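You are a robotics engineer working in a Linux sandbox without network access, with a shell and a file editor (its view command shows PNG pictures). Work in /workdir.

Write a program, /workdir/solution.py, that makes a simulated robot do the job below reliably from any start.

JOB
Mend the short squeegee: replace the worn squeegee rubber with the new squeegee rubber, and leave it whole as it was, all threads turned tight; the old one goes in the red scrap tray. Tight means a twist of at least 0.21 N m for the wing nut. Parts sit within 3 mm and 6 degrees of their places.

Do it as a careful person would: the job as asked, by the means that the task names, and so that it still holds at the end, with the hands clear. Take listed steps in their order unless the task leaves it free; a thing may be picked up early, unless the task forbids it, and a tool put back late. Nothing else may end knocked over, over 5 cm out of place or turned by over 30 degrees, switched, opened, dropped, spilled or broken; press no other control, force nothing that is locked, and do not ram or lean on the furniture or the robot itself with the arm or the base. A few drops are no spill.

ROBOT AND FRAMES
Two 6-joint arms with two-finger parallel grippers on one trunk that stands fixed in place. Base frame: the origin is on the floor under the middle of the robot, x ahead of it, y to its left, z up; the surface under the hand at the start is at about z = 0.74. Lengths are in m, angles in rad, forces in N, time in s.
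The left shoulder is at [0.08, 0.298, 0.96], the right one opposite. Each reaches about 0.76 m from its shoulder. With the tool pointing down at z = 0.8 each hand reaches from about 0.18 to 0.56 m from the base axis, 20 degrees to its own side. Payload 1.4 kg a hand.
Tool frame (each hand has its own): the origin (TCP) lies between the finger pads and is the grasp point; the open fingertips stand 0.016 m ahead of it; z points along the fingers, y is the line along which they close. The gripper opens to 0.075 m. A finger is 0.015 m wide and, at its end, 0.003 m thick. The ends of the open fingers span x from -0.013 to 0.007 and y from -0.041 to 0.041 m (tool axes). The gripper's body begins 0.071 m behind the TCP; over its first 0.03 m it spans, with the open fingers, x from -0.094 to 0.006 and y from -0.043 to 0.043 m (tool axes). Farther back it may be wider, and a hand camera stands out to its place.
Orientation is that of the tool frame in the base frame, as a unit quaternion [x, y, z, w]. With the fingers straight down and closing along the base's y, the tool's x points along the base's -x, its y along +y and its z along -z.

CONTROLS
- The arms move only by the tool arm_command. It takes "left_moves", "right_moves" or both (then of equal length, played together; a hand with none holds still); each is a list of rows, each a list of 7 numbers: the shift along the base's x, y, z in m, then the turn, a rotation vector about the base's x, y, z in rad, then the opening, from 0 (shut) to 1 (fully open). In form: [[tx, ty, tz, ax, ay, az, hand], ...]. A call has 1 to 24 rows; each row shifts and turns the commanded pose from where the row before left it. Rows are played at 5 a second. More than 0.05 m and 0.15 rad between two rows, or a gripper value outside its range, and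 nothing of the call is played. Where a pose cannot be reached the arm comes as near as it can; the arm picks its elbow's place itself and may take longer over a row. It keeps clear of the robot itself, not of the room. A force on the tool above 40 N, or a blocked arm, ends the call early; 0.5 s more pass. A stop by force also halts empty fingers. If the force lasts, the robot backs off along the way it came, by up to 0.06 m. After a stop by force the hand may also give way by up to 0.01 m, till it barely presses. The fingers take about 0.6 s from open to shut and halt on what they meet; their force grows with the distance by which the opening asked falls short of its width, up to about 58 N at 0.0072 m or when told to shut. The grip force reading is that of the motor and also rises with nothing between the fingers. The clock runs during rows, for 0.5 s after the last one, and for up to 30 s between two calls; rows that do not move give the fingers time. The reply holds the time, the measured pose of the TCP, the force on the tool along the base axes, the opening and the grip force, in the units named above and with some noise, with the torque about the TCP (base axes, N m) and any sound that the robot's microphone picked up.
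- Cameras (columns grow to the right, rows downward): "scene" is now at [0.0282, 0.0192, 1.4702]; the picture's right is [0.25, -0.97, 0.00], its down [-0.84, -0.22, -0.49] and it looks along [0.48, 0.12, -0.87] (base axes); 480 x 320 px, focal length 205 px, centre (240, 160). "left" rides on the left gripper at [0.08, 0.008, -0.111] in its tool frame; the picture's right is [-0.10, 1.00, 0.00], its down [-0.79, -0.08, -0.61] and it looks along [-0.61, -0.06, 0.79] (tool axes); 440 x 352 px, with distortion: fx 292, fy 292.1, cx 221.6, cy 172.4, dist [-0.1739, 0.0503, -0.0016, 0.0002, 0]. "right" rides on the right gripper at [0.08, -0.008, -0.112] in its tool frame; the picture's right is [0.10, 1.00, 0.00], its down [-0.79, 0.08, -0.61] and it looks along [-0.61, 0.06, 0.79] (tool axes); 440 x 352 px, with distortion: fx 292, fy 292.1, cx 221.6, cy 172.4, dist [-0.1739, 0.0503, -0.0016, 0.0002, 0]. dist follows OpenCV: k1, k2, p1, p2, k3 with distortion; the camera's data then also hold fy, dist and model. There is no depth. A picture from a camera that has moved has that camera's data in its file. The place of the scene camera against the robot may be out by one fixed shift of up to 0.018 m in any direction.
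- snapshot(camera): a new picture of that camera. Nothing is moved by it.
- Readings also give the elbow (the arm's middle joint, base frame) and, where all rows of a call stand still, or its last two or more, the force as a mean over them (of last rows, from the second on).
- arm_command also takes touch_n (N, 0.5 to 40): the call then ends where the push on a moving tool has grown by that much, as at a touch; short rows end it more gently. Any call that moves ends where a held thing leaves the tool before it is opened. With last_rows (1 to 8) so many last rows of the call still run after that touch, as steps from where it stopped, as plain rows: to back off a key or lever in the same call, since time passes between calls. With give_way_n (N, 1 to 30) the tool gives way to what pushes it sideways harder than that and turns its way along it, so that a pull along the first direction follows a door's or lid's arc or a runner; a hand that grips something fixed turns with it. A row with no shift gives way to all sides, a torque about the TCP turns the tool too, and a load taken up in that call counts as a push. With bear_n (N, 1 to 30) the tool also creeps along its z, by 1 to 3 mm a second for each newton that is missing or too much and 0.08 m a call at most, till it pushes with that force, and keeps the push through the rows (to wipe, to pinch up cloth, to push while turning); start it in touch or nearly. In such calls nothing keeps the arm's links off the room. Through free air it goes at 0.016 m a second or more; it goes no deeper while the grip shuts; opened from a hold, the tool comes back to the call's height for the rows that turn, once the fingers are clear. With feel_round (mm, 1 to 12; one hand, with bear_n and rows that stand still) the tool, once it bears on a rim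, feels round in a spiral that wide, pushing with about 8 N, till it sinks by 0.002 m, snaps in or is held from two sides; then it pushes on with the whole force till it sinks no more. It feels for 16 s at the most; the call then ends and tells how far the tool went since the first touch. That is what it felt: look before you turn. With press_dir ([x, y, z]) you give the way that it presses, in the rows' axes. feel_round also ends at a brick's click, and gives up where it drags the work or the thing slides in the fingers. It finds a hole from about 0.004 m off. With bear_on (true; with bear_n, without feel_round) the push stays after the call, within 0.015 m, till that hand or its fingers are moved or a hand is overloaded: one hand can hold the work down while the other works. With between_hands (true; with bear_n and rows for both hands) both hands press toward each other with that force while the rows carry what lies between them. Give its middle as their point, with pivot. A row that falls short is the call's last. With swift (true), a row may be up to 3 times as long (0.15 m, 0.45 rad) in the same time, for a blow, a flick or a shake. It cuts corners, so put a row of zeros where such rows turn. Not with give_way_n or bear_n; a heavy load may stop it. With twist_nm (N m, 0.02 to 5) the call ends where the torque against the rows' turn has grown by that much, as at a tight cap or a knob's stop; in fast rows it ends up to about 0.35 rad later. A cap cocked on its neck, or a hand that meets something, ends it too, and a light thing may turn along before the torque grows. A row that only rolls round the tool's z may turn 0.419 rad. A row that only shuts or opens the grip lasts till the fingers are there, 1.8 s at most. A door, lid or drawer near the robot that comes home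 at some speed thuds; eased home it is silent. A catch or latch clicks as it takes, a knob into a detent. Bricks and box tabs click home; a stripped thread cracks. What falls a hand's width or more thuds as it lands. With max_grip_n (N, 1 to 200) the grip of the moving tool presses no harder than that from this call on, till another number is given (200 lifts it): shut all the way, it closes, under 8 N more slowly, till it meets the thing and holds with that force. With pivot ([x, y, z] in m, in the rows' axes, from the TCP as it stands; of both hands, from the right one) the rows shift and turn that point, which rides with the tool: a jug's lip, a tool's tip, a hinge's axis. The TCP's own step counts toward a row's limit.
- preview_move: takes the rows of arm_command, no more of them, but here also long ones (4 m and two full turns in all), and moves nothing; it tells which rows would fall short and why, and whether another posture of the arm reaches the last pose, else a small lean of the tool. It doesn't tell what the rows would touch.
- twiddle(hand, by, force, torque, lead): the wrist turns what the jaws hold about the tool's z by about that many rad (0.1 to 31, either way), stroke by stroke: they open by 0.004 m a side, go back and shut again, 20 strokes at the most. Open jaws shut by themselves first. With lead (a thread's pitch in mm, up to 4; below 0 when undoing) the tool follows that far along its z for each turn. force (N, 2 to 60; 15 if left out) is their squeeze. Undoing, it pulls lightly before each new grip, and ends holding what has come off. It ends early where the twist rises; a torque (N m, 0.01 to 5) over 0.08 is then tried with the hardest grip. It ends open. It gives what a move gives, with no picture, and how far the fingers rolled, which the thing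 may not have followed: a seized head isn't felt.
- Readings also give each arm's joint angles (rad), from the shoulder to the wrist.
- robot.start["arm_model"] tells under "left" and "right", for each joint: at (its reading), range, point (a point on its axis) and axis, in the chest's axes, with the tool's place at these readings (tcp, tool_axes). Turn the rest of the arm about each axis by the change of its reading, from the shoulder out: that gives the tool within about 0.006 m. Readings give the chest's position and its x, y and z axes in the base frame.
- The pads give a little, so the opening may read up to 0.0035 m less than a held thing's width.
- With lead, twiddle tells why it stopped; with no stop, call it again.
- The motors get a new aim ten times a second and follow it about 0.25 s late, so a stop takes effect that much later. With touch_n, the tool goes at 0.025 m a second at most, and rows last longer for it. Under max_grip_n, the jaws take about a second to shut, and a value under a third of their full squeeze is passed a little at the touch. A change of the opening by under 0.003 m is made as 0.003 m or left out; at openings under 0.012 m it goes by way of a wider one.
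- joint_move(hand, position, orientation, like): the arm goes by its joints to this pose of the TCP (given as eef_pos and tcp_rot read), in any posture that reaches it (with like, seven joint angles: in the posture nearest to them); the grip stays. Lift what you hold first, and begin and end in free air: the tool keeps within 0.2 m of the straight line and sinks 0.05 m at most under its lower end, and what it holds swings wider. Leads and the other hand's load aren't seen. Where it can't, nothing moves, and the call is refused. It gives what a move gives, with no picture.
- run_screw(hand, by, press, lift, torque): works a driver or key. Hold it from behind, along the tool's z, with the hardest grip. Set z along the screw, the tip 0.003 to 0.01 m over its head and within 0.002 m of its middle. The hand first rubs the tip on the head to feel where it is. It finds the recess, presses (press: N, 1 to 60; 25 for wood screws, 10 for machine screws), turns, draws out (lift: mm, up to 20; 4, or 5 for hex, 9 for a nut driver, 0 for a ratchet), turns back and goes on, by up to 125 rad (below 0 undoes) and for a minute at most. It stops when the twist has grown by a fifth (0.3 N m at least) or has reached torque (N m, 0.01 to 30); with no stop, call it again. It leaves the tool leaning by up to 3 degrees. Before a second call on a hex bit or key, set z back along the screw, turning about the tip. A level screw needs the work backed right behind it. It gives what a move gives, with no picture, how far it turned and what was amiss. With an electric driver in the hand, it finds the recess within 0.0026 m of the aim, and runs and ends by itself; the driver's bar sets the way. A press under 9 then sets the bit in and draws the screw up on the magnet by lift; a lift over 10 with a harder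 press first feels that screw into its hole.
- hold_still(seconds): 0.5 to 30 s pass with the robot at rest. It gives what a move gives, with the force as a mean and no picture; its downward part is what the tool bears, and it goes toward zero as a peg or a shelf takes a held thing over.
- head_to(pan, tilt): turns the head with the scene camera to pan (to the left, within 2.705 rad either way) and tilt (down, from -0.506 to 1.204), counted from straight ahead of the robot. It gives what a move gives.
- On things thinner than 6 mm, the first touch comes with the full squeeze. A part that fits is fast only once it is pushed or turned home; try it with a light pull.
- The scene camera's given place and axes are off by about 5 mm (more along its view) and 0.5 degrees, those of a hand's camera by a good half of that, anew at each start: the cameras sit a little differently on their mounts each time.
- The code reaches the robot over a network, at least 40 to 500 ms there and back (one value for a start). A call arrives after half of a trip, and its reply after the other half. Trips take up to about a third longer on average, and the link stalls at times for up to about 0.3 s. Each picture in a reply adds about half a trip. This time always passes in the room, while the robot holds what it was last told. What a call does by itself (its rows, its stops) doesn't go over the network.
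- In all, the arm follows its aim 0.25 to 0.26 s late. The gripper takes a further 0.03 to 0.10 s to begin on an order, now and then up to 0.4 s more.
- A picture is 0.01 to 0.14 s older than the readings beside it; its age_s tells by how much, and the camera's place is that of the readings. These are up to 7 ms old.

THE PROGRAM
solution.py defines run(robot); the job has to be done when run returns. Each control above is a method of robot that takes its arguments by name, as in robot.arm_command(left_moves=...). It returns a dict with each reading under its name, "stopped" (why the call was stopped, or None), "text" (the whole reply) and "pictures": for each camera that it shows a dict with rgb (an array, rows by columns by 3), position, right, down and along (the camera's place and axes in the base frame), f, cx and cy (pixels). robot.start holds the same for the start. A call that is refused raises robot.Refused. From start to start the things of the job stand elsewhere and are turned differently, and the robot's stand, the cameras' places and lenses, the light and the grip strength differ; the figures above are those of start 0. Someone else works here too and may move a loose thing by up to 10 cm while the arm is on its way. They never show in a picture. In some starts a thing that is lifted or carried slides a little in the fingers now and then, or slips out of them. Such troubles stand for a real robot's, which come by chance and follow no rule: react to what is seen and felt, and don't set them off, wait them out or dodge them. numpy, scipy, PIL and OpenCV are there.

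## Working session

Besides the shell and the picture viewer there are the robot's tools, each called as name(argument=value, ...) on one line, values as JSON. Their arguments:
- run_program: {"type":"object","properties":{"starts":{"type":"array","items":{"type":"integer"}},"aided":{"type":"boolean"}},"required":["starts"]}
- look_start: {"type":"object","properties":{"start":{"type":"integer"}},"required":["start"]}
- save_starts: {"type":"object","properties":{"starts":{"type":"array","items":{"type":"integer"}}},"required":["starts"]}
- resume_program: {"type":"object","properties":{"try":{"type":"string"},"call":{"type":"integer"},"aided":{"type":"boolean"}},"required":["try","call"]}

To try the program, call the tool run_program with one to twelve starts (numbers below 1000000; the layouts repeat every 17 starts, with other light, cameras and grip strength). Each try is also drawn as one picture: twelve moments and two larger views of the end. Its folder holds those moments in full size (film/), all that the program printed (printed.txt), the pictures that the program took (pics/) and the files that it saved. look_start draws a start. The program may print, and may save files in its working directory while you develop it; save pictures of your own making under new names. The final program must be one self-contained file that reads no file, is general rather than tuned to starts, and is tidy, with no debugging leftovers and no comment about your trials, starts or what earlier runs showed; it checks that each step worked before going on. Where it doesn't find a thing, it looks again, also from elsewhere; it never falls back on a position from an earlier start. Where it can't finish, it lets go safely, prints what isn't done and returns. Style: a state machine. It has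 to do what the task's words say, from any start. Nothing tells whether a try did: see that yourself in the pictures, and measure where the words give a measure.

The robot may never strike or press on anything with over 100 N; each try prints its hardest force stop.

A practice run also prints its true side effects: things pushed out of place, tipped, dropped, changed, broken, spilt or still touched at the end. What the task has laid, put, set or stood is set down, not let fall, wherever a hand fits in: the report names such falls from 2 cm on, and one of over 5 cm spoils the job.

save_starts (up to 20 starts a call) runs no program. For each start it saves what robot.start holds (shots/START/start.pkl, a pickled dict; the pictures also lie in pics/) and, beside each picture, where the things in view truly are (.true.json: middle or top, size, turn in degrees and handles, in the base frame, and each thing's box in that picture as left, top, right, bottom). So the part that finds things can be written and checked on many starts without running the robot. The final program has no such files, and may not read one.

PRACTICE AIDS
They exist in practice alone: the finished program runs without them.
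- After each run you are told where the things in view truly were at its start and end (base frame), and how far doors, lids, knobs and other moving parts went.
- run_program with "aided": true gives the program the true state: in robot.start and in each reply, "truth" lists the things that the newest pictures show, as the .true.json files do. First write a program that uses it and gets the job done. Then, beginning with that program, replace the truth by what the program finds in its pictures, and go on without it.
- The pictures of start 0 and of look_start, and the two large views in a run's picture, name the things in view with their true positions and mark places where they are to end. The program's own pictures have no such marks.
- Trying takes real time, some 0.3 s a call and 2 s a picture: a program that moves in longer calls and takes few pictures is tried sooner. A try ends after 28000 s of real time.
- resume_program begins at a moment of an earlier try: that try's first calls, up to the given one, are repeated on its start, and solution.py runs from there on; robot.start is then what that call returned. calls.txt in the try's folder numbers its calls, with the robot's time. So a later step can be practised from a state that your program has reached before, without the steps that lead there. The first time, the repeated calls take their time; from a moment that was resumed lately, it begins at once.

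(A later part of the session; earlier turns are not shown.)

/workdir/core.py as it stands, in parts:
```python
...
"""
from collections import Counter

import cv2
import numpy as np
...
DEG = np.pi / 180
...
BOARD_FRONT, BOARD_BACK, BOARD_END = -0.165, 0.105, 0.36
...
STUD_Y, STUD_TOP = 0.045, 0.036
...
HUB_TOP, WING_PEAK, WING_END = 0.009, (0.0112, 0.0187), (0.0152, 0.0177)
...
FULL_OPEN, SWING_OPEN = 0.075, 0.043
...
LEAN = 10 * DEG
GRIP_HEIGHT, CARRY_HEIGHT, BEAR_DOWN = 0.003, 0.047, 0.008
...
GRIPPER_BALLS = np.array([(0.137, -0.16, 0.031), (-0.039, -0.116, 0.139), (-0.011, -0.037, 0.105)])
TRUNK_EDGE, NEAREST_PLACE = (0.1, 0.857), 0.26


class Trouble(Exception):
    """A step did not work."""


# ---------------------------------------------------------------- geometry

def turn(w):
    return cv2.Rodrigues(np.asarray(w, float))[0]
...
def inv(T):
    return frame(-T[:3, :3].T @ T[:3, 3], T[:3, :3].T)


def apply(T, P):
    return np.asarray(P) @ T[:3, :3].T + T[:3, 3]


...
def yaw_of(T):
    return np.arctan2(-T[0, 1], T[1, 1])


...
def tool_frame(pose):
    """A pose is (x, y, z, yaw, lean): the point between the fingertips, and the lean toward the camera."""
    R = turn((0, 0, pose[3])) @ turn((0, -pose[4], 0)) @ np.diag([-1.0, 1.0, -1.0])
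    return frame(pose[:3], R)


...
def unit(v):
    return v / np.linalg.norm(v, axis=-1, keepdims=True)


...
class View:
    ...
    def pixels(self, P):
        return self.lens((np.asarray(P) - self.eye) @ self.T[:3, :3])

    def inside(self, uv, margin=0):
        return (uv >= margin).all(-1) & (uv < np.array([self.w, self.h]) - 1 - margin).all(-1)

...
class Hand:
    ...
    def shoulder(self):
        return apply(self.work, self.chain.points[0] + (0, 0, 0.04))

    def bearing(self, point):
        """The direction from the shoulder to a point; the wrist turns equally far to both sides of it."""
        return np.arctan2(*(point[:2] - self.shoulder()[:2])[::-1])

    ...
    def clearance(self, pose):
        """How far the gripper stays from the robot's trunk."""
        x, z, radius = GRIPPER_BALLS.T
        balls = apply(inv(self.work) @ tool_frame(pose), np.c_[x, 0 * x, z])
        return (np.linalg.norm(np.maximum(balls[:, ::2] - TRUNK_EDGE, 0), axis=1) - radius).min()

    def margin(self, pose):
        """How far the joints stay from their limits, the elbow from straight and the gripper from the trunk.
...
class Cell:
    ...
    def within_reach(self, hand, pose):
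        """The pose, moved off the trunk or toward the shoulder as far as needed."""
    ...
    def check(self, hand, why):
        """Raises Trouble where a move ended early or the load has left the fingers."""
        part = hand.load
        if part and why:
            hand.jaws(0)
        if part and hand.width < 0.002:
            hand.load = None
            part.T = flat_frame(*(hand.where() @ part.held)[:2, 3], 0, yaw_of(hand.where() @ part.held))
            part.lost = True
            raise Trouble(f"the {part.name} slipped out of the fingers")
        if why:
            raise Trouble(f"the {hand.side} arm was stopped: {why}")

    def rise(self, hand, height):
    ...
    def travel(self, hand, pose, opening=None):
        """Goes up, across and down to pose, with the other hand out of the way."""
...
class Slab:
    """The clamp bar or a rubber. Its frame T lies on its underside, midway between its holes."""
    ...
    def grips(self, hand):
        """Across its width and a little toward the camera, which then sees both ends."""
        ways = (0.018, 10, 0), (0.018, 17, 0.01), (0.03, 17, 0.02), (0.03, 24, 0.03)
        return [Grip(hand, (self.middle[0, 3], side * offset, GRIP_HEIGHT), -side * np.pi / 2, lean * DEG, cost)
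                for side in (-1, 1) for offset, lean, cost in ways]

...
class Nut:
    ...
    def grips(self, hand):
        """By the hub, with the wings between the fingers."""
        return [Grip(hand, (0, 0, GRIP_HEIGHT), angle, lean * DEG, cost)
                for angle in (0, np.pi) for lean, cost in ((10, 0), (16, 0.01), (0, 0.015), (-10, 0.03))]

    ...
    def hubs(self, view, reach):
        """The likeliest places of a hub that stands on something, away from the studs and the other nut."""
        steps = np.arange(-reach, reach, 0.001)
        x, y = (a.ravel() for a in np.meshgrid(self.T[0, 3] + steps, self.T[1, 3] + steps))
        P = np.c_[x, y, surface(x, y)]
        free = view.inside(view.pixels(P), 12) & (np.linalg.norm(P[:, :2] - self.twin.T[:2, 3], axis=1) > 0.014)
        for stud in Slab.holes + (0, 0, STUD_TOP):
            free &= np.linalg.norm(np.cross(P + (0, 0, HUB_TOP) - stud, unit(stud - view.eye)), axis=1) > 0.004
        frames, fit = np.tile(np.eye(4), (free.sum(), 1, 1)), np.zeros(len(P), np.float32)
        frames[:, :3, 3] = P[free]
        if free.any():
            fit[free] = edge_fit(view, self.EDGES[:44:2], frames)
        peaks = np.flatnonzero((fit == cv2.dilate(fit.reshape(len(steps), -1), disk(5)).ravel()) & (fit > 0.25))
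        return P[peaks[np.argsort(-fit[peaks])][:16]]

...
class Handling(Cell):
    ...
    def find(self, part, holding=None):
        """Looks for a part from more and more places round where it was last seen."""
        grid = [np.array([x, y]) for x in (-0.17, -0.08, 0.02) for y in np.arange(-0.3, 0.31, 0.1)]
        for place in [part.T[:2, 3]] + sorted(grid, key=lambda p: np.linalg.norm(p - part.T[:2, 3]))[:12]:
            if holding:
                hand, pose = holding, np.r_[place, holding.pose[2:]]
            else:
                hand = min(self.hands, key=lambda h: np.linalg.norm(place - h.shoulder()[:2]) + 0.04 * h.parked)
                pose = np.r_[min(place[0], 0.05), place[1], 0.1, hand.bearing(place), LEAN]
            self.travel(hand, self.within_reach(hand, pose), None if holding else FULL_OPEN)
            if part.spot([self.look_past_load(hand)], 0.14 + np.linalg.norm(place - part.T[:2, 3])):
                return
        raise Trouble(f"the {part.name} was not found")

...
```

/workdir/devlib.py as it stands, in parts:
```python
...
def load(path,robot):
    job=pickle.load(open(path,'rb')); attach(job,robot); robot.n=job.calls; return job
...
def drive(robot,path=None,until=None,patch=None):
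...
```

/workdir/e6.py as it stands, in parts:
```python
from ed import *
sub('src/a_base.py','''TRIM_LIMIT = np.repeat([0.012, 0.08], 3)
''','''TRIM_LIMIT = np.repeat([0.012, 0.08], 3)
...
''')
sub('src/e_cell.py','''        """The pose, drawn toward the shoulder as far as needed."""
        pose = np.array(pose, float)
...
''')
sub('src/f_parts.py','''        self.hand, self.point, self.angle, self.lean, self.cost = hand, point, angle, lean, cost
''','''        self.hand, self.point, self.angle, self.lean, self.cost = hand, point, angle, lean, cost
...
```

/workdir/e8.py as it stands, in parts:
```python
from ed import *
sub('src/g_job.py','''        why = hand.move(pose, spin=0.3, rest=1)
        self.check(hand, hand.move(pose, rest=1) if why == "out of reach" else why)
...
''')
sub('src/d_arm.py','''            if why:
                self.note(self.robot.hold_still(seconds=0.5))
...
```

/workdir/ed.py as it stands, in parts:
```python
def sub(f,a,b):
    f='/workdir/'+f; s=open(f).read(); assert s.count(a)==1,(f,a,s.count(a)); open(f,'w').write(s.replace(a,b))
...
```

```bash
cd /workdir; cat > e9.py <<'E'
from ed import *
sub('src/d_arm.py','''        """How far the gripper stays from the robot's trunk."""
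        x, z, radius = GRIPPER_BALLS.T
        balls = apply(inv(self.work) @ tool_frame(pose), np.c_[x, 0 * x, z])
        return (np.linalg.norm(np.maximum(balls[:, ::2] - TRUNK_EDGE, 0), axis=1) - radius).min()
''','''        """How far the gripper stays from the robot's trunk, and its camera from the shoulder."""
        x, z, radius = GRIPPER_BALLS.T
        balls = apply(inv(self.work) @ tool_frame(pose), np.c_[x, 0 * x, z])
        camera = apply(tool_frame(pose), self.mount[:3, 3])
        trunk = np.linalg.norm(np.maximum(balls[:, ::2] - TRUNK_EDGE, 0), axis=1) - radius
        return min(trunk.min(), np.linalg.norm(camera - self.shoulder()) - SHOULDER_ROOM)
''')
sub('src/a_base.py','''TRUNK_EDGE, NEAREST_PLACE = (0.1, 0.857), 0.26
''','''TRUNK_EDGE, NEAREST_PLACE, SHOULDER_ROOM = (0.1, 0.857), 0.26, 0.115
''')
sub('src/a_base.py','''    """A step did not work."""
''','''    """A step did not work."""


class OutOfReach(Trouble):
    """An arm fell short of a pose."""
''')
sub('src/e_cell.py','''            raise Trouble(f"the {hand.side} arm was stopped: {why}")
''','''            raise (OutOfReach if why == "out of reach" else Trouble)(f"the {hand.side} arm was stopped: {why}")
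''')
sub('src/g_job.py','''                pose = np.r_[min(place[0], 0.05), place[1], 0.1, hand.bearing(place), LEAN]
            self.travel(hand, self.within_reach(hand, pose), None if holding else FULL_OPEN)
''','''                lean = LEAN if place[0] > BOARD_FRONT else -LEAN
                pose = np.r_[min(place[0], 0.05), place[1], 0.1, hand.bearing(place), lean]
            with suppress(OutOfReach):
                self.travel(hand, self.within_reach(hand, pose), None if holding else FULL_OPEN)
''')
sub('src/a_base.py','''from collections import Counter
''','''from collections import Counter
from contextlib import suppress
''')
sub('src/f_parts.py','''        """The likeliest places of a hub that stands on something, away from the studs and the other nut."""''',
'''        """The likeliest places of a hub that stands on something, out of line with the studs and the other nut."""''')
sub('src/f_parts.py','''        free = view.inside(view.pixels(P), 12) & (np.linalg.norm(P[:, :2] - self.twin.T[:2, 3], axis=1) > 0.014)
        for stud in Slab.holes + (0, 0, STUD_TOP):
            free &= np.linalg.norm(np.cross(P + (0, 0, HUB_TOP) - stud, unit(stud - view.eye)), axis=1) > 0.004
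''','''        free = view.inside(view.pixels(P), 12)
        decoys = [(stud, 0.004) for stud in Slab.holes + (0, 0, STUD_TOP)] + [(apply(self.twin.T, (0, 0, HUB_TOP)), 0.01)]
        for decoy, radius in decoys:
            free &= np.linalg.norm(np.cross(P + (0, 0, HUB_TOP) - decoy, unit(decoy - view.eye)), axis=1) > radius
''')
E
python3 e9.py; ./build.sh; cat > t_b5.py <<'E'
import pickle,numpy as np,glob
import devlib
from core import *
job=pickle.load(open('runs/050_start1/s_694.pkl','rb'))
for place in [np.array([x,y]) for x in (-0.17,-0.08,0.02) for y in (-0.3,-0.1,0,0.1,0.2,0.3)]:
    hand=min(job.hands,key=lambda h: np.linalg.norm(place-h.shoulder()[:2]))
    lean=LEAN if place[0]>BOARD_FRONT else -LEAN
    p=job.within_reach(hand,np.r_[place,0.1,hand.bearing(place),lean])
    print(place,hand.side,p[:2].round(3),round(p[3]/DEG),'%.3f %.3f'%(hand.clearance(p),hand.margin(p)))
E
python3 t_b5.py; ls runs/050_start1/*.pkl | tr '\n' ' '
```

```text
runs/050_start1/s_1088.pkl runs/050_start1/s_1188.pkl runs/050_start1/s_161.pkl runs/050_start1/s_186.pkl runs/050_start1/s_309.pkl runs/050_start1/s_333.pkl runs/050_start1/s_359.pkl runs/050_start1/s_37.pkl runs/050_start1/s_393.pkl runs/050_start1/s_441.pkl runs/050_start1/s_496.pkl runs/050_start1/s_540.pkl runs/050_start1/s_675.pkl runs/050_start1/s_694.pkl runs/050_start1/s_712.pkl runs/050_start1/s_730.pkl runs/050_start1/s_748.pkl runs/050_start1/s_867.pkl runs/050_start1/s_979.pkl runs/050_start1/views.pkl Traceback (most recent call last):
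  File "/workdir/t_b5.py", line 4, in <module>
    job=pickle.load(open('runs/050_start1/s_694.pkl','rb'))
AttributeError: Can't get attribute 'Refused' on <module '__main__' from '/workdir/t_b5.py'>
```

```bash
cd /workdir; sed -i 's/^import devlib/import devlib\nclass Refused(Exception): pass/' t_b5.py; python3 t_b5.py; cat > solution.py <<'E'
import sys; sys.path.insert(0,'/workdir')
from devlib import *
def run(robot): drive(robot,'/workdir/runs/050_start1/s_675.pkl',until='tighten_nut')
E
```

```text
(no output)
```

resume_program(try="050_start1", call=675)

```text
start 1: the program ran to its end; ended at 1188 s after 48 calls; force stops 0; side effects: none; picture: runs/051_start1/film.png
truly, at the start (base frame, m): new squeegee rubber middle [0.369, 0.295, 0.761], turned -90.0 degrees; clamp bar middle [0.355, 0.06, 0.768], turned -90.0 degrees; wing nut middle [0.355, 0.105, 0.781], turned -90.0 degrees; wing nut middle [0.355, 0.015, 0.781], turned -90.0 degrees; worn squeegee rubber middle [0.343, 0.06, 0.759], turned -90.0 degrees; red scrap tray top [0.375, -0.18, 0.753], turned -90.0 degrees; squeegee work board middle [0.325, 0.06, 0.748], turned -90.0 degrees; squeegee holder middle [0.379, 0.06, 0.767], turned -90.0 degrees; red scrap tray middle [0.375, -0.18, 0.761], turned -90.0 degrees; squeegee leaflet middle [0.632, 0.076, 0.873], turned -97.0 degrees
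truly, at the end (base frame, m): new squeegee rubber middle [0.345, 0.059, 0.759], turned -90.0 degrees; clamp bar middle [0.356, 0.06, 0.768], turned -90.0 degrees; wing nut middle [0.356, 0.015, 0.781], turned 118.0 degrees; wing nut middle [0.203, 0.26, 0.758], turned -25.0 degrees; worn squeegee rubber middle [0.374, -0.184, 0.757], turned -89.0 degrees; red scrap tray top [0.376, -0.18, 0.753], turned -90.0 degrees; red scrap tray middle [0.376, -0.18, 0.761], turned -90.0 degrees; squeegee work board middle [0.325, 0.06, 0.748], turned -90.0 degrees; squeegee holder middle [0.38, 0.06, 0.767], turned -90.0 degrees; printed yellow t-shirt middle [0.391, 0.67, 0.775], its own corners (two of the hem, then the upper outer ends) [[0.471, 0.666, 0.742], [0.396, 0.647, 0.741], [0.374, 0.768, 0.741], [0.452, 0.597, 0.743]], the middle of its top edge [0.299, 0.723, 0.742], 17% lying open
fit_nut {('fit_nut', 1): 8}
```

```bash
cd /workdir; grep -v look runs/051_start1/dev.txt | head -12 | cut -c1-200; cat t_b5.py; python3 t_b5.py 2>&1 | head; cat dev.txt | head -20
```

```text
[675] === STATE fit_nut 1 clock 0 pics 0 real 0
[675] step: put the wing nuts back
[680]    spot (np.True_, [0.4, -0.2, 0.0, 0.0, 0.0, 0.0])
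[682]    spot (1, False, [-93.7, 100.6, 0.0, 0.0, 0.0, 157.4])
[684]    spot (1, False, [-93.7, 100.6, 0.0, 0.0, 0.0, 157.4])
[686]    spot (1, False, [-93.7, 100.6, 0.0, 0.0, 0.0, 157.4])
[688]    spot (1, False, [-93.7, 100.6, 0.0, 0.0, 0.0, 157.4])
[690]    spot (1, False, [-93.7, 100.6, 0.0, 0.0, 0.0, 157.4])
[692]    spot (1, False, [-93.7, 100.6, 0.0, 0.0, 0.0, 157.4])
[694]    spot (1, True, [-152.8, 201.3, 0.0, 0.0, 0.0, 152.2])
[694] failed: the wing nut is out of reach
[694] === STATE fit_nut 1 clock 1088.0 pics 9 real 31
import pickle,numpy as np,glob
import devlib
class Refused(Exception): pass
from core import *
job=pickle.load(open('runs/050_start1/s_694.pkl','rb'))
for place in [np.array([x,y]) for x in (-0.17,-0.08,0.02) for y in (-0.3,-0.1,0,0.1,0.2,0.3)]:
    hand=min(job.hands,key=lambda h: np.linalg.norm(place-h.shoulder()[:2]))
    lean=LEAN if place[0]>BOARD_FRONT else -LEAN
    p=job.within_reach(hand,np.r_[place,0.1,hand.bearing(place),lean])
    print(place,hand.side,p[:2].round(3),round(p[3]/DEG),'%.3f %.3f'%(hand.clearance(p),hand.margin(p)))
[-0.17 -0.3 ] right [-0.12 -0.3 ] 24 0.017 0.096
[-0.17 -0.1 ] right [-0.14 -0.1 ] 64 0.017 0.097
[-0.17  0.  ] left [-0.14  0.  ] -64 0.016 0.094
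[-0.17  0.1 ] left [-0.14  0.1 ] -51 0.019 0.101
[-0.17  0.2 ] left [-0.11  0.2 ] -20 0.017 0.096
[-0.17  0.3 ] left [-0.11  0.3 ] 25 0.018 0.098
[-0.08 -0.3 ] right [-0.07 -0.3 ] 15 0.016 0.093
[-0.08 -0.1 ] right [-0.08 -0.1 ] 50 0.072 0.251
[-0.08  0.  ] left [-0.08  0.  ] -50 0.071 0.236
[-0.08  0.1 ] left [-0.08  0.1 ] -35 0.037 0.157
[-0.08  0.2 ] left [-0.06  0.2 ] -12 0.017 0.095
[-0.08  0.3 ] left [-0.06  0.3 ] 15 0.019 0.101
[ 0.02 -0.3 ] right [ 0.02 -0.3 ] 10 0.104 0.235
[ 0.02 -0.1 ] right [ 0.02 -0.1 ] 39 0.163 0.332
[0.02 0.  ] left [0.02 0.  ] -38 0.159 0.332
[0.02 0.1 ] left [0.02 0.1 ] -25 0.124 0.266
[0.02 0.2 ] left [0.02 0.2 ] -8 0.095 0.236
[0.02 0.3 ] left [0.02 0.3 ] 10 0.097 0.242
```

```bash
cd /workdir && ls && cat build.sh && wc -l core.py && grep -n "SHOULDER_ROOM" -r src && grep -n "def clearance" -A40 src/d_arm.py
```

```text
__pycache__
build.sh
core.py
dev.py
dev.txt
devlib.py
e1.py
e2.py
e3.py
e4.py
e5.py
e6.py
e7.py
e8.py
e9.py
ed.py
kin.py
lg.sh
mont.py
my
pics
runs
shots
solution.py
src
src_dbg
src_v1
start0
t_b2.py
t_b3.py
t_b4.py
t_b5.py
t_ba.py
t_bar.py
t_body.py
t_cal.py
t_col.py
t_fing.py
t_fing2.py
t_kin.py
t_map.py
t_nf.py
t_nf2.py
t_nut.py
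t_off.py
t_post.py
t_reach.py
t_reach2.py
t_reach3.py
t_reg.py
t_sl.py
t_slab.py
t_st.py
t_st2.py
t_stud.py
t_tip.py
t_tray.py
t_tw.py
t_wide.py
t_z.py
vis.py
zoom.py
#!/bin/bash
cd /workdir; cat src/[a-y]_*.py > core.py
1999 core.py
src/d_arm.py:184:        return min(trunk.min(), np.linalg.norm(camera - self.shoulder()) - SHOULDER_ROOM)
src/a_base.py:53:TRUNK_EDGE, NEAREST_PLACE, SHOULDER_ROOM = (0.1, 0.857), 0.26, 0.115
178:    def clearance(self, pose):
179-        """How far the gripper stays from the robot's trunk, and its camera from the shoulder."""
180-        x, z, radius = GRIPPER_BALLS.T
181-        balls = apply(inv(self.work) @ tool_frame(pose), np.c_[x, 0 * x, z])
182-        camera = apply(tool_frame(pose), self.mount[:3, 3])
183-        trunk = np.linalg.norm(np.maximum(balls[:, ::2] - TRUNK_EDGE, 0), axis=1) - radius
184-        return min(trunk.min(), np.linalg.norm(camera - self.shoulder()) - SHOULDER_ROOM)
185-
186-    def margin(self, pose):
187-        """How far the joints stay from their limits, the elbow from straight and the gripper from the trunk.
188-
189-        Below zero, the pose is out of reach."""
190-        _, q, reached = self.reading_for(self.frame_of(pose), self.guess_joints(pose))
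191-        spare = np.minimum(q - self.chain.range[:, 0], self.chain.range[:, 1] - q) - 0.05
192-        bend = (spare[2] - 0.1) / 4 - np.linalg.norm(self.cant(pose))
193-        return min(spare.min(), bend, 3 * self.clearance(pose) + 0.045) if reached else -1.0
194-
195-    # -- moving
196-
197-    def take_pose(self):
198-        """Goes on from where the tool is."""
199-        self.pose = np.r_[pose_of(self.where(), self.sign * (self.q[5] - self.q[0]) + yaw_of(self.work))[:4], self.pose[4]]
200-        self.trim = gap(self.model(self.aim, self.q)[0], self.frame_of(self.pose))
201-
202-    def send(self, rows, **options):
203-        """Plays rows. Returns why they ended early, or None."""
204-        for k in range(0, len(rows), 24):
205-            self.note(self.robot.arm_command(**{f"{self.side}_moves": np.asarray(rows[k:k + 24]).tolist()}, **options))
206-            why = self.reply["stopped"] or ("out of reach" if "out of reach" in self.reply["text"] else None)
207-            if why == "out of reach" and not np.asarray(rows)[:, :6].any():
208-                # A wrist that lags while only the jaws move is left as it stands.
209-                self.aim = frame(self.aim[:3, 3], self.read[:3, :3])
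210-            elif why:
211-                self.note(self.robot.hold_still(seconds=0.5))
212-                self.aim = self.read
213-                self.take_pose()
214-                return why
215-        return None
216-
217-    def rows_to(self, pose, trim, pace, spin):
218-        """The rows that lead to pose. They are rounded as the robot rounds them, so that aim stays its commanded pose."""
```

```bash
cd /workdir && sed -n 1,330p src/d_arm.py
```

```text
# ---------------------------------------------------------------- the arms

class Chain:
    """The joints of one arm; its tool frames lie between the fingertips."""

    def __init__(self, model, chest):
        self.used = [i for i, axis in enumerate(model["axis"]) if np.linalg.norm(axis) > 0.5]
        self.at = np.array(model["at"])[self.used]
        self.range = np.array(model["range"])[self.used]
        self.points = apply(chest, np.array(model["point"])[self.used])
        self.axes = unit(np.array(model["axis"], float)[self.used]) @ chest[:3, :3].T
        axes = Rotation.from_matrix(np.array(model["tool_axes"]).T).as_matrix()
        self.tool = chest @ frame(model["tcp"], axes) @ frame((0, 0, TIP))

    def forward(self, q):
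        T, axes, points = np.eye(4), [], []
        for axis, point, angle in zip(self.axes, self.points, q - self.at):
            axes.append(T[:3, :3] @ axis)
            points.append(apply(T, point))
            R = turn(axis * angle)
            T = T @ frame(point - R @ point, R)
        T = T @ self.tool
        return T, np.c_[np.cross(axes, T[:3, 3] - points), axes].T

    def inverse(self, T, q):
        """The joint angles for T, from the guess q, and whether they reach it."""
        for _ in range(40):
            now, J = self.forward(q)
            e = gap(T, now)
            if abs(e).max() < 2e-5:
                return q, True
            step = np.linalg.solve(J.T @ J + 2e-6 * np.eye(6), J.T @ e)
            q = q + step * min(1.0, 0.4 / abs(step).max())
            q[2] = max(q[2], 0.05)
        return q, False


class Hand:
    """One arm. It learns from its pictures how its true poses differ from its readings."""
    # Joint offsets, sag of three joints, the work frame's place, the tool's seat against its camera.
    SPREAD = np.r_[[0.04] * 6, [0.04] * 3, [0.02] * 3, 0.004, 0.004, 0.06, [0.0008] * 3, [0.005] * 3]

    def __init__(self, robot, side):
        self.robot, self.side = robot, side
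        self.sign = 1 if side == "left" else -1
        start = robot.start
        self.chain = Chain(start["arm_model"][side], frame(start["chest position"], np.array(start["chest axes"]).T))
        self.note(start)
        self.aim, self.opening = self.read, self.width
        self.mount = inv(self.read) @ View(start["pictures"][side]).read
        self.load = None
        self.parked = False
        self.pose = np.zeros(5)
        self.forget()

    def forget(self):
        """Begins with the plain readings."""
        self.work = frame((0, 0, -BOARD_TOP))
        self.camera_shift = np.eye(4)
        self.errors, self.unread = np.zeros(len(self.SPREAD)), np.zeros(6)
        self.sights, self.tone = [], None
        self.take_pose()

    def note(self, reply):
        def value(name):
            return reply[f"{self.side}_{name}"]

        self.reply = reply
        self.read = frame(value("eef_pos"), Rotation.from_quat(value("tcp_rot")).as_matrix()) @ frame((0, 0, TIP))
        self.q = np.array(value("joint angles"))[self.chain.used]
        self.width = value("width")
        self.force = np.array(reply.get(f"{self.side}_mean force", value("ft_force")))
        self.moment = np.array(value("moment"))

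    # -- readings and true poses

    def bend(self, J):
        return self.errors[:6] + np.r_[0, self.errors[6:9] * J[2, 1:4], 0, 0]

    def model(self, read, q):
        """The true pose at a reading, and its derivative by the errors."""
        plain, J = self.chain.forward(q)
        bent, K = self.chain.forward(q + self.bend(J))
        outer = twist(self.errors[9:15]) @ self.work
        T = outer @ bent @ inv(plain) @ read @ twist(self.errors[15:])
        K = np.kron(np.eye(2), outer[:3, :3]) @ K
        lever = np.eye(6)
        lever[:3, 3:] = np.cross(T[:3, 3], np.eye(3))
        return T, np.c_[K, K[:, 1:4] * J[2, 1:4], lever, np.kron(np.eye(2), T[:3, :3])]

    def reading_for(self, T, q):
        """The reading at which the tool truly is at T, its joint angles, and whether the arm gets there."""
        bent = inv(twist(self.errors[9:15]) @ self.work) @ T @ inv(twist(self.errors[15:]))
        q, reached = self.chain.inverse(bent, q)
        now, J = self.chain.forward(q)
        q = q - self.bend(J)
        return self.chain.forward(q)[0] @ inv(now) @ bent, q, reached

    def believed(self):
        return self.model(self.read, self.q)[0]

    def where(self):
        """The tool's true pose: the readings, and what the last picture showed beyond them."""
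        return nudged(self.believed(), self.unread)

    def bears(self):
        """Whether the tool presses down by more than the joints' friction shows."""
        return self.force[2] > 4.5

    def spans(self, part):
        """Whether the fingers are as far apart as the part is wide."""
        return -0.0035 < self.width - part.width < 0.0015

    def twisting(self):
        """The torque with which the wrist strives to turn clockwise, its own friction included."""
        return (self.moment[2] - gap(self.aim, self.read)[5] * WRIST_STIFFNESS) / 2

    def learn(self, rounds=2):
        noise = np.repeat([0.001, 0.003], 3)
        for _ in range(rounds):
            A, g = np.diag(self.SPREAD ** -2.0), -self.errors / self.SPREAD ** 2
            for k, (view, q) in enumerate(self.sights):
                T, J = self.model(view.read @ inv(self.mount), q)
                e = gap(self.tool_in(view), T) / noise
                J = J / noise[:, None]
                weight = 1 / (1 + e @ e / 30) if k < len(self.sights) - 1 and len(self.sights) > 8 else 1.0
                A, g = A + weight * J.T @ J, g + weight * J.T @ e
            self.errors = self.errors + np.linalg.solve(A, g)

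    def tool_in(self, view):
        return view.T @ inv(self.mount) @ self.camera_shift

    def picture(self):
        """A picture, with the camera's pose as the readings suggest it."""
        view = View(self.robot.snapshot(camera=self.side)["pictures"][self.side])
        view.T = self.model(view.read @ inv(self.mount), self.q)[0] @ inv(self.camera_shift) @ self.mount
        view.tone = self.tone
        return view

    def calibrate_camera(self, views):
        """Finds where the fingertips are before the camera: they alone stay dark in all pictures. Tells whether it did."""
        view, image = views[-1], np.percentile([darkness(v) for v in views], 30, axis=0).astype(np.float32)
        saved, outline = view.T, finger_outline(self.width)
        view.T = self.mount
        uv, normal = outline_pixels(view, np.eye(4), outline)
        steps = np.stack(np.meshgrid(*[np.arange(-20, 21)] * 2), -1).reshape(-1, 1, 2)
        contrast = sample(image, uv + steps - 2 * normal) - sample(image, uv + steps + 2 * normal)
        best = steps[np.argmax(np.clip(contrast, -30, 30).sum(1)), 0]
        guess = frame(self.mount[:3, :2] @ (best / view.f) * inv(self.mount)[2, 3])
        x, share = fit_outline([(view, image, lambda T: outline, None)], lambda y: guess @ twist(y),
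                               np.repeat([0.004, 0.004], 3), (5, 3, 2, 2))
        view.T = saved
        if share > 0.75:
            self.camera_shift = guess @ twist(x)
        return share > 0.75

    # -- reach

    def shoulder(self):
        return apply(self.work, self.chain.points[0] + (0, 0, 0.04))

    def bearing(self, point):
        """The direction from the shoulder to a point; the wrist turns equally far to both sides of it."""
        return np.arctan2(*(point[:2] - self.shoulder()[:2])[::-1])

    def cant(self, pose):
        """The small turn toward the shoulder that keeps the elbow bent at the edge of the arm's reach."""
        arm = apply(tool_frame(pose), (-0.044, 0, -0.25)) - self.shoulder()
        return unit(np.cross(arm, (0, 0, 1))) * np.clip((np.linalg.norm(arm) - 0.522) / 0.25, 0, 0.1)

    def frame_of(self, pose):
        return nudged(tool_frame(pose), np.r_[0, 0, 0, self.cant(pose)])

    def guess_joints(self, pose):
        bearing = self.bearing(pose)
        return np.array([-self.sign * (bearing - yaw_of(self.work)), 0.7, 1.3, 1.1, np.pi / 2, self.sign * (pose[3] - bearing)])

    def clearance(self, pose):
        """How far the gripper stays from the robot's trunk, and its camera from the shoulder."""
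        x, z, radius = GRIPPER_BALLS.T
        balls = apply(inv(self.work) @ tool_frame(pose), np.c_[x, 0 * x, z])
        camera = apply(tool_frame(pose), self.mount[:3, 3])
        trunk = np.linalg.norm(np.maximum(balls[:, ::2] - TRUNK_EDGE, 0), axis=1) - radius
        return min(trunk.min(), np.linalg.norm(camera - self.shoulder()) - SHOULDER_ROOM)

    def margin(self, pose):
        """How far the joints stay from their limits, the elbow from straight and the gripper from the trunk.

        Below zero, the pose is out of reach."""
        _, q, reached = self.reading_for(self.frame_of(pose), self.guess_joints(pose))
        spare = np.minimum(q - self.chain.range[:, 0], self.chain.range[:, 1] - q) - 0.05
        bend = (spare[2] - 0.1) / 4 - np.linalg.norm(self.cant(pose))
        return min(spare.min(), bend, 3 * self.clearance(pose) + 0.045) if reached else -1.0

    # -- moving

    def take_pose(self):
        """Goes on from where the tool is."""
        self.pose = np.r_[pose_of(self.where(), self.sign * (self.q[5] - self.q[0]) + yaw_of(self.work))[:4], self.pose[4]]
        self.trim = gap(self.model(self.aim, self.q)[0], self.frame_of(self.pose))

    def send(self, rows, **options):
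        """Plays rows. Returns why they ended early, or None."""
        for k in range(0, len(rows), 24):
            self.note(self.robot.arm_command(**{f"{self.side}_moves": np.asarray(rows[k:k + 24]).tolist()}, **options))
            why = self.reply["stopped"] or ("out of reach" if "out of reach" in self.reply["text"] else None)
            if why == "out of reach" and not np.asarray(rows)[:, :6].any():
                # A wrist that lags while only the jaws move is left as it stands.
                self.aim = frame(self.aim[:3, 3], self.read[:3, :3])
            elif why:
                self.note(self.robot.hold_still(seconds=0.5))
                self.aim = self.read
                self.take_pose()
                return why
        return None

    def rows_to(self, pose, trim, pace, spin):
        """The rows that lead to pose. They are rounded as the robot rounds them, so that aim stays its commanded pose."""
        delta, q, rows, back = pose - self.pose, self.q, [], frame((0, 0, -TIP))
        n = int(np.ceil(max(np.linalg.norm(delta[:3]) / pace, np.linalg.norm(delta[3:]) / spin, 1)))
        last = self.aim @ back
        lag = gap(self.reading_for(nudged(self.frame_of(self.pose), self.trim), q)[0] @ back, last)
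        for s in np.arange(1, n + 1) / n:
            aim, q, _ = self.reading_for(nudged(self.frame_of(self.pose + s * delta), self.trim + s * (trim - self.trim)), q)
            step = gap(nudged(aim @ back, -lag * (1 - s)), last)
            parts = int(np.ceil(max(np.linalg.norm(step[:3]) / 0.049, np.linalg.norm(step[3:]) / max(0.148, spin * 1.04), 1)))
            step = np.r_[(step[:3] / parts).round(4), (step[3:] / parts).round(3)]
            rows += [np.r_[step, min(1.0, self.opening / FULL_OPEN)]] * parts
            last = nudged(last, step * parts)
        self.pose, self.trim, self.aim = pose, trim, last @ inv(back)
        return rows

    def move(self, *poses, trim=None, pace=0.035, spin=0.14, rest=0, **options):
        """Goes through the poses in straight lines. Returns why it ended early, or None."""
        rows = []
        for pose in poses:
            rows += self.rows_to(np.array(pose, float), self.trim if trim is None else trim, pace, spin)
        rows += [np.r_[np.zeros(6), rows[-1][6]]] * rest
        if spin > 0.15:
            options["swift"] = True
        return self.send(rows, **options)

    def miss(self):
        return gap(self.frame_of(self.pose), self.where())

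    def correct(self, pose, gain=(0.7, 0.7, 0.8)):
        """Goes on to pose, making up for most of what the tool now misses."""
        trim = self.trim + self.miss() * np.r_[gain, 0.6, 0.6, 0.6]
        return self.move(pose, trim=np.clip(trim, -TRIM_LIMIT, TRIM_LIMIT), pace=0.004, rest=2)

    def jaws(self, opening, **options):
        self.opening = opening
        return self.send([np.r_[np.zeros(6), min(1.0, opening / FULL_OPEN)]], **options)

    def shifted(self, x=0.0, y=0.0, z=0.0, yaw=0.0):
        return self.pose + (x, y, z, yaw, 0)
```

```bash
cd /workdir && sed -n 1,230p src/g_job.py; cat t_b5.py
```

```text
# ---------------------------------------------------------------- handling

class Handling(Cell):
    """Finding, taking, carrying and setting down parts, and turning nuts."""
    FEELERS = np.array([(0, 0), (0, 0), (0, 0), (0, 1), (0, -1), (1, 0), (-1, 0), (0, 2), (0, -2)]) * 0.001

    def __init__(self, robot):
        super().__init__(robot)
        self.holder = Holder()
        self.bar = Slab("clamp bar", "dark", BAR_HALF, 0.0, RUBBER_TOP)
        self.old = Slab("worn rubber", "orange", RUBBER_HALF, RUBBER_HOLE_X, PLATE_TOP)
        self.new = Slab("new rubber", "green", RUBBER_HALF, RUBBER_HOLE_X)
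        self.tray = Tray()
        self.nuts = [Nut(1), Nut(-1)]
        self.nuts[0].twin, self.nuts[1].twin = self.nuts[::-1]
        self.failed_grips = Counter()

    # -- finding

    def find(self, part, holding=None):
        """Looks for a part from more and more places round where it was last seen."""
        grid = [np.array([x, y]) for x in (-0.17, -0.08, 0.02) for y in np.arange(-0.3, 0.31, 0.1)]
        for place in [part.T[:2, 3]] + sorted(grid, key=lambda p: np.linalg.norm(p - part.T[:2, 3]))[:12]:
            if holding:
                hand, pose = holding, np.r_[place, holding.pose[2:]]
            else:
                hand = min(self.hands, key=lambda h: np.linalg.norm(place - h.shoulder()[:2]) + 0.04 * h.parked)
                lean = LEAN if place[0] > BOARD_FRONT else -LEAN
                pose = np.r_[min(place[0], 0.05), place[1], 0.1, hand.bearing(place), lean]
            with suppress(OutOfReach):
                self.travel(hand, self.within_reach(hand, pose), None if holding else FULL_OPEN)
            if part.spot([self.look_past_load(hand)], 0.14 + np.linalg.norm(place - part.T[:2, 3])):
                return
        raise Trouble(f"the {part.name} was not found")

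    def look_past_load(self, hand):
        view = self.look(hand)
        if hand.load:
            hand.load.follow(view)
            view.hidden = view.hidden | hand.load.cover(view)
        return view

    def room(self, part, T, share=1.0):
        """The gap between the nearest other thing and the open fingers round the part at T, over that share of its length."""
        def spine(thing, F, span=1.0):
            if isinstance(thing, Nut):
                return F[None, :2, 3]
            return apply(F @ thing.middle, np.outer(np.linspace(-span, span, 17), thing.half * (0, 1, 0)))[:, :2]

        others = [(spine(p, p.T), p.opening / 2) for p in (self.bar, self.old, self.new, self.tray, *self.nuts) if p is not part]
        others += [(spine(self.bar, frame((x, 0, 0))), 0.025) for x in (-RUBBER_HOLE_X, HANDLE_X)]
        own = spine(part, T, share)[:, None]
        return min(np.linalg.norm(own - points, axis=-1).min() - half for points, half in others) - part.opening / 2

    def free_places(self, part):
        """Frames on the bare board before the squeegee, clear of the other parts, the handiest first.

        Nuts go where the long parts need not pass over them: to the outer row or, where that is too near the robot,
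        to the end of the inner row that is away from the tray."""
        if isinstance(part, Nut):
            wish = OUTER_ROW, 0.06 * part.end
            if apply(inv(self.hands[0].work), (*wish, 0))[0] < NEAREST_PLACE:
                wish = INNER_ROW, -0.18 * np.sign(self.tray.T[1, 3]) + 0.03 * part.end
            places = [frame((x, y, 0)) for x in (OUTER_ROW, INNER_ROW) for y in np.arange(-0.21, 0.22, 0.03)]
        else:
            wish = INNER_ROW, 0.0
            places = [frame((x - part.middle[0, 3], y, 0)) for x in (INNER_ROW, OUTER_ROW) for y in np.arange(-0.24, 0.25, 0.04)]
        return sorted((T for T in places if self.room(part, T) > 0.008), key=lambda T: np.linalg.norm(T[:2, 3] - wish))

    # -- taking

    def holding(self, part):
        return next((hand for hand in self.hands if hand.load is part), None)

    def goal_for(self, grip, part, goal):
        """A nut may face any way at its goal: it is turned to suit the wrist."""
        if isinstance(part, Nut):
            return flat_frame(*goal[:3, 3], grip.hand.bearing(goal[:3, 3]) - grip.angle)
        return goal

    def plan(self, part, T, goal):
        """The best grip for bringing the part from T to goal, or None."""
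        def ease(grip):
            ends = (T, self.goal_for(grip, part, goal))
            poses = [grip.pose(F, up) for F in ends for up in (0, max(0.0, CARRY_HEIGHT - F[2, 3]))]
            return min(0.14, *(grip.hand.margin(p) for p in poses))

        def cost(grip):
            return grip.cost + 0.015 * grip.hand.parked + 0.04 * self.failed_grips[part, grip.kind]

        grips = [(grip, ease(grip)) for hand in self.hands for grip in part.grips(hand)]
        return max((g for g in grips if g[1] > 0), key=lambda g: g[1] - cost(g[0]), default=(None,))[0]

    def close_in(self, grip, part):
        """Brings the open fingers round the part, looking on the way. Tells whether the part stayed where it was."""
        hand, tolerance = grip.hand, np.array([0.002, 0.002, 0.0014])
        self.travel(hand, grip.pose(part.T, part.height + 0.018), part.opening)
        earlier = []
        for k, above in enumerate([part.height + 0.003] + [0] * 9):
            before, view = part.T, self.look(hand)
            if not part.spot(earlier + [view]):
                self.find(part)
                return False
            if k < 2 and isinstance(part, Nut):
                earlier = [view]
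            pose = grip.pose(part.T, above)
            off = gap(hand.frame_of(pose), view.tool)
            if apart(part.T, before) > 0.008:
                return False
            if k > 1 and (abs(off[:3]) < tolerance * (1 + (k - 2) / 8)).all():
                return True
            if k > 1 and hand.force[2] > HARD_PUSH and off[2] < -0.002:
                self.keep_place(hand)
                self.draw_clear(part)
                return False
            self.check(hand, hand.correct(pose, np.array([0.7, 0.7, 0.8]) / max(1, k / 4)))
        raise Trouble(f"the fingers did not get round the {part.name}")

    def draw_clear(self, part):
        """Makes room for the fingers: they hook behind one end of a slab and draw it past what it lies against."""
        def merit(option):
            hook, T = option
            sound = (T @ part.middle)[0, 3] > BOARD_FRONT + 0.03 and min(hook.hand.margin(hook.pose(F)) for F in (part.T, T)) > 0
            return min(self.room(part, T, 0.5), 0.004) - 0.02 * apart(T, part.T) if sound else -1.0

        if isinstance(part, Nut) or part.T[2, 3] > 0.004:
            raise Trouble(f"something bars the fingers' way to the {part.name}")
        options = [(part.hook(hand, side), part.T @ frame((0, side * far, 0)))
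                   for hand in self.hands for side in (-1, 1) for far in np.arange(0.04, 0.15, 0.02)]
        hook, T = max(options, key=merit)
        if merit((hook, T)) == -1.0:
            raise Trouble(f"the {part.name} cannot be drawn clear")
        hand = hook.hand
        self.travel(hand, hook.pose(part.T, 0.025), 0.008)
        self.look(hand)
        if self.lower(hand, hook.pose(part.T)) < 0.003:
            self.check(hand, hand.move(hook.pose(T), pace=0.005, rest=1))
            self.check(hand, hand.move(hook.pose(T) + 0.008 * np.r_[unit(part.T[:3, 3] - T[:3, 3]), 0, 0], rest=1))
            part.T = T
        self.find(part)

    def pick(self, part, goal):
        """Takes the part with a hand that can bring it to goal, and lifts it. Returns that hand."""
        if self.holding(part):
            return self.holding(part)
        for _ in range(6):
            if part.lost:
                self.find(part)
            grip = self.plan(part, part.T, goal)
            if grip is None:
                self.hand_over(part, goal)
                continue
            try:
                if self.close_in(grip, part):
                    break
            except Trouble:
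                self.failed_grips[part, grip.kind] += 1
                raise
        else:
            raise Trouble(f"the {part.name} could not be taken")
        hand = grip.hand
        self.check(hand, hand.jaws(0, max_grip_n=FULL_GRIP))
        if not hand.spans(part):
            raise Trouble(f"the grip missed the {part.name}")
        part.take(self.look(hand))
        hand.load = part
        self.keep_place(hand)
        self.rise(hand, CARRY_HEIGHT + GRIP_HEIGHT)
        return hand

    def keep_place(self, hand):
        """Makes the place where the tool has come to rest its commanded one, with no push to either side."""
        hand.pose = np.r_[hand.where()[:3, 3], hand.pose[3:]]
        hand.trim = np.r_[-hand.unread[:3], hand.trim[3:]]

    def hand_over(self, part, goal):
        """Brings a part to a place from which the other hand can take it on to goal."""
        for place in self.free_places(part):
            if self.plan(part, part.T, place) and self.plan(part, place, goal):
                return self.set_down(self.pick(part, place), place)
        raise Trouble(f"the {part.name} is out of reach")

    # -- placing

    def pose_for(self, hand, goal, z=None):
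        """The hand's pose that puts its load at goal, or over it at the height z."""
        part = hand.load
        goal = flat_frame(*goal[:2, 3], goal[2, 3] if z is None else z, yaw_of(goal))
        if isinstance(part, Nut):
            goal = flat_frame(*goal[:3, 3], hand.bearing(goal[:3, 3]) - yaw_of(inv(part.held)))
        return pose_of(goal @ inv(part.held), hand.bearing(goal[:3, 3]))

    def let_go(self, hand):
        part, hand.load = hand.load, None
        part.T = level(hand.where() @ part.held)
        self.keep_place(hand)
        self.check(hand, hand.jaws(hand.width + 0.011))
        self.check(hand, hand.move(hand.shifted(z=0.012), pace=0.003, rest=1))
        return part

    def set_down(self, hand, goal):
        """Carries the load to goal, lowers it until it rests, and lets go."""
        part = hand.load
        self.travel(hand, self.pose_for(hand, goal, goal[2, 3] + 0.025))
        known = part.follow(self.look(hand)) and hand.spans(part)
        self.check(hand, hand.correct(self.pose_for(hand, goal, goal[2, 3] + 0.012)))
        self.check(hand, hand.correct(self.pose_for(hand, goal, goal[2, 3] + (0.005 if known else 0.011))))
        self.lower(hand, self.pose_for(hand, goal, goal[2, 3] - 0.0015))
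        self.let_go(hand)
        part.T = flat_frame(*part.T[:2, 3], goal[2, 3], yaw_of(part.T))
        if not part.spot([self.look(hand)]):
            part.lost = True

    def set_aside(self, part):
        hand = self.holding(part)
        for place in self.free_places(part):
            if hand.margin(self.pose_for(hand, place)) > 0.02 if hand else part.lost or self.plan(part, part.T, place):
                return self.set_down(self.pick(part, place), place)
        raise Trouble(f"there is no free place for the {part.name}")

    def measure_studs(self, hand, end, foot):
        """Finds the stud at that end, or both for 0, from across and from along the squeegee."""
        for height in (0.07, 0.085):
            views = []
            for yaw in (0, -hand.sign * np.pi / 2):
                self.travel(hand, self.within_reach(hand, (0, end * STUD_Y, height, yaw, LEAN)), FULL_OPEN)
                views.append(self.look(hand))
            if all(view.sure for view in views) and self.holder.spot(views, (end,) if end else (-1, 1), foot):
                return
        raise Trouble("the studs were not made out")
import pickle,numpy as np,glob
import devlib
class Refused(Exception): pass
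from core import *
job=pickle.load(open('runs/050_start1/s_694.pkl','rb'))
for place in [np.array([x,y]) for x in (-0.17,-0.08,0.02) for y in (-0.3,-0.1,0,0.1,0.2,0.3)]:
    hand=min(job.hands,key=lambda h: np.linalg.norm(place-h.shoulder()[:2]))
    lean=LEAN if place[0]>BOARD_FRONT else -LEAN
    p=job.within_reach(hand,np.r_[place,0.1,hand.bearing(place),lean])
    print(place,hand.side,p[:2].round(3),round(p[3]/DEG),'%.3f %.3f'%(hand.clearance(p),hand.margin(p)))
```

```bash
cd /workdir && ls runs | tail -8; ls runs/051_start1 | head -30; cat > t_b6.py <<'E'
import pickle,numpy as np,glob,sys
import devlib
class Refused(Exception): pass
from core import *
fs=sorted(glob.glob('runs/051_start1/s_*.pkl'),key=lambda f:int(f.split('_')[-1][:-4]))
job=pickle.load(open(fs[-1],'rb'))
o=sys.stdout
for nut in job.nuts:
    o.write(f"{nut.name} {nut.T[:3,3].round(3)} base {apply(inv(job.hands[0].work),nut.T[:3,3]).round(3)} yaw {yaw_of(nut.T)/DEG:.0f}\n")
    for hand in job.hands[:1]:
        for g in nut.grips(hand):
            ps=[g.pose(nut.T,up) for up in (0,max(0,CARRY_HEIGHT-nut.T[2,3]))]
            cam=[np.linalg.norm(apply(tool_frame(p),hand.mount[:3,3])-hand.shoulder()) for p in ps]
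            o.write(f"  {hand.side} yaw {ps[0][3]/DEG:.0f} lean {ps[0][4]/DEG:.0f} margin {[round(hand.margin(p),3) for p in ps]} clear {[round(hand.clearance(p),3) for p in ps]} cam {np.round(cam,3)}\n")
E
python t_b6.py
```

```text
047_start42
048_start40
049_start40
050_start1
050_start18
050_start4
050_start8
051_start1
calls.txt
dev.txt
film
film.png
pics
printed.txt
s_694.pkl
s_698.pkl
s_702.pkl
s_706.pkl
s_710.pkl
s_714.pkl
s_718.pkl
s_722.pkl
solution.py
views.pkl
wing nut [-0.15  0.2   0.  ] base [0.2  0.26 0.75] yaw 152
  left yaw 152 lean 10 margin [np.float64(-0.963), np.float64(-0.962)] clear [np.float64(-0.058), np.float64(-0.038)] cam [0.26 0.25]
  left yaw 152 lean 16 margin [np.float64(-1.002), np.float64(-1.001)] clear [np.float64(-0.047), np.float64(-0.028)] cam [0.27 0.26]
  left yaw 152 lean 0 margin [np.float64(-0.878), np.float64(-0.876)] clear [np.float64(-0.077), np.float64(-0.055)] cam [0.23 0.22]
  left yaw 152 lean -10 margin [np.float64(-0.746), np.float64(-0.745)] clear [np.float64(-0.096), np.float64(-0.073)] cam [0.21 0.2 ]
  left yaw -28 lean 10 margin [np.float64(-0.033), np.float64(-0.089)] clear [np.float64(-0.026), np.float64(-0.045)] cam [0.11 0.07]
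  left yaw -28 lean 16 margin [np.float64(-0.066), np.float64(-0.08)] clear [np.float64(-0.037), np.float64(-0.042)] cam [0.12 0.07]
  left yaw -28 lean 0 margin [np.float64(0.014), np.float64(-0.074)] clear [np.float64(-0.01), np.float64(-0.04)] cam [0.1  0.07]
  left yaw -28 lean -10 margin [np.float64(0.036), np.float64(-0.025)] clear [np.float64(-0.003), np.float64(-0.023)] cam [0.11 0.09]
wing nut [ 0.   -0.05  0.02] base [0.35 0.01 0.77] yaw -62
  left yaw -62 lean 10 margin [np.float64(0.322), np.float64(0.33)] clear [np.float64(0.125), np.float64(0.129)] cam [0.33 0.32]
  left yaw -62 lean 16 margin [np.float64(0.285), np.float64(0.293)] clear [np.float64(0.119), np.float64(0.124)] cam [0.32 0.31]
  left yaw -62 lean 0 margin [np.float64(0.288), np.float64(0.28)] clear [np.float64(0.134), np.float64(0.138)] cam [0.34 0.34]
  left yaw -62 lean -10 margin [np.float64(0.202), np.float64(0.159)] clear [np.float64(0.143), np.float64(0.146)] cam [0.36 0.36]
  left yaw 118 lean 10 margin [np.float64(-0.909), np.float64(-0.909)] clear [np.float64(0.107), np.float64(0.112)] cam [0.51 0.51]
  left yaw 118 lean 16 margin [np.float64(-0.93), np.float64(-0.93)] clear [np.float64(0.113), np.float64(0.118)] cam [0.52 0.52]
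  left yaw 118 lean 0 margin [np.float64(-0.878), np.float64(-0.877)] clear [np.float64(0.096), np.float64(0.101)] cam [0.49 0.48]
  left yaw 118 lean -10 margin [np.float64(-0.853), np.float64(-0.853)] clear [np.float64(0.086), np.float64(0.09)] cam [0.46 0.46]
```

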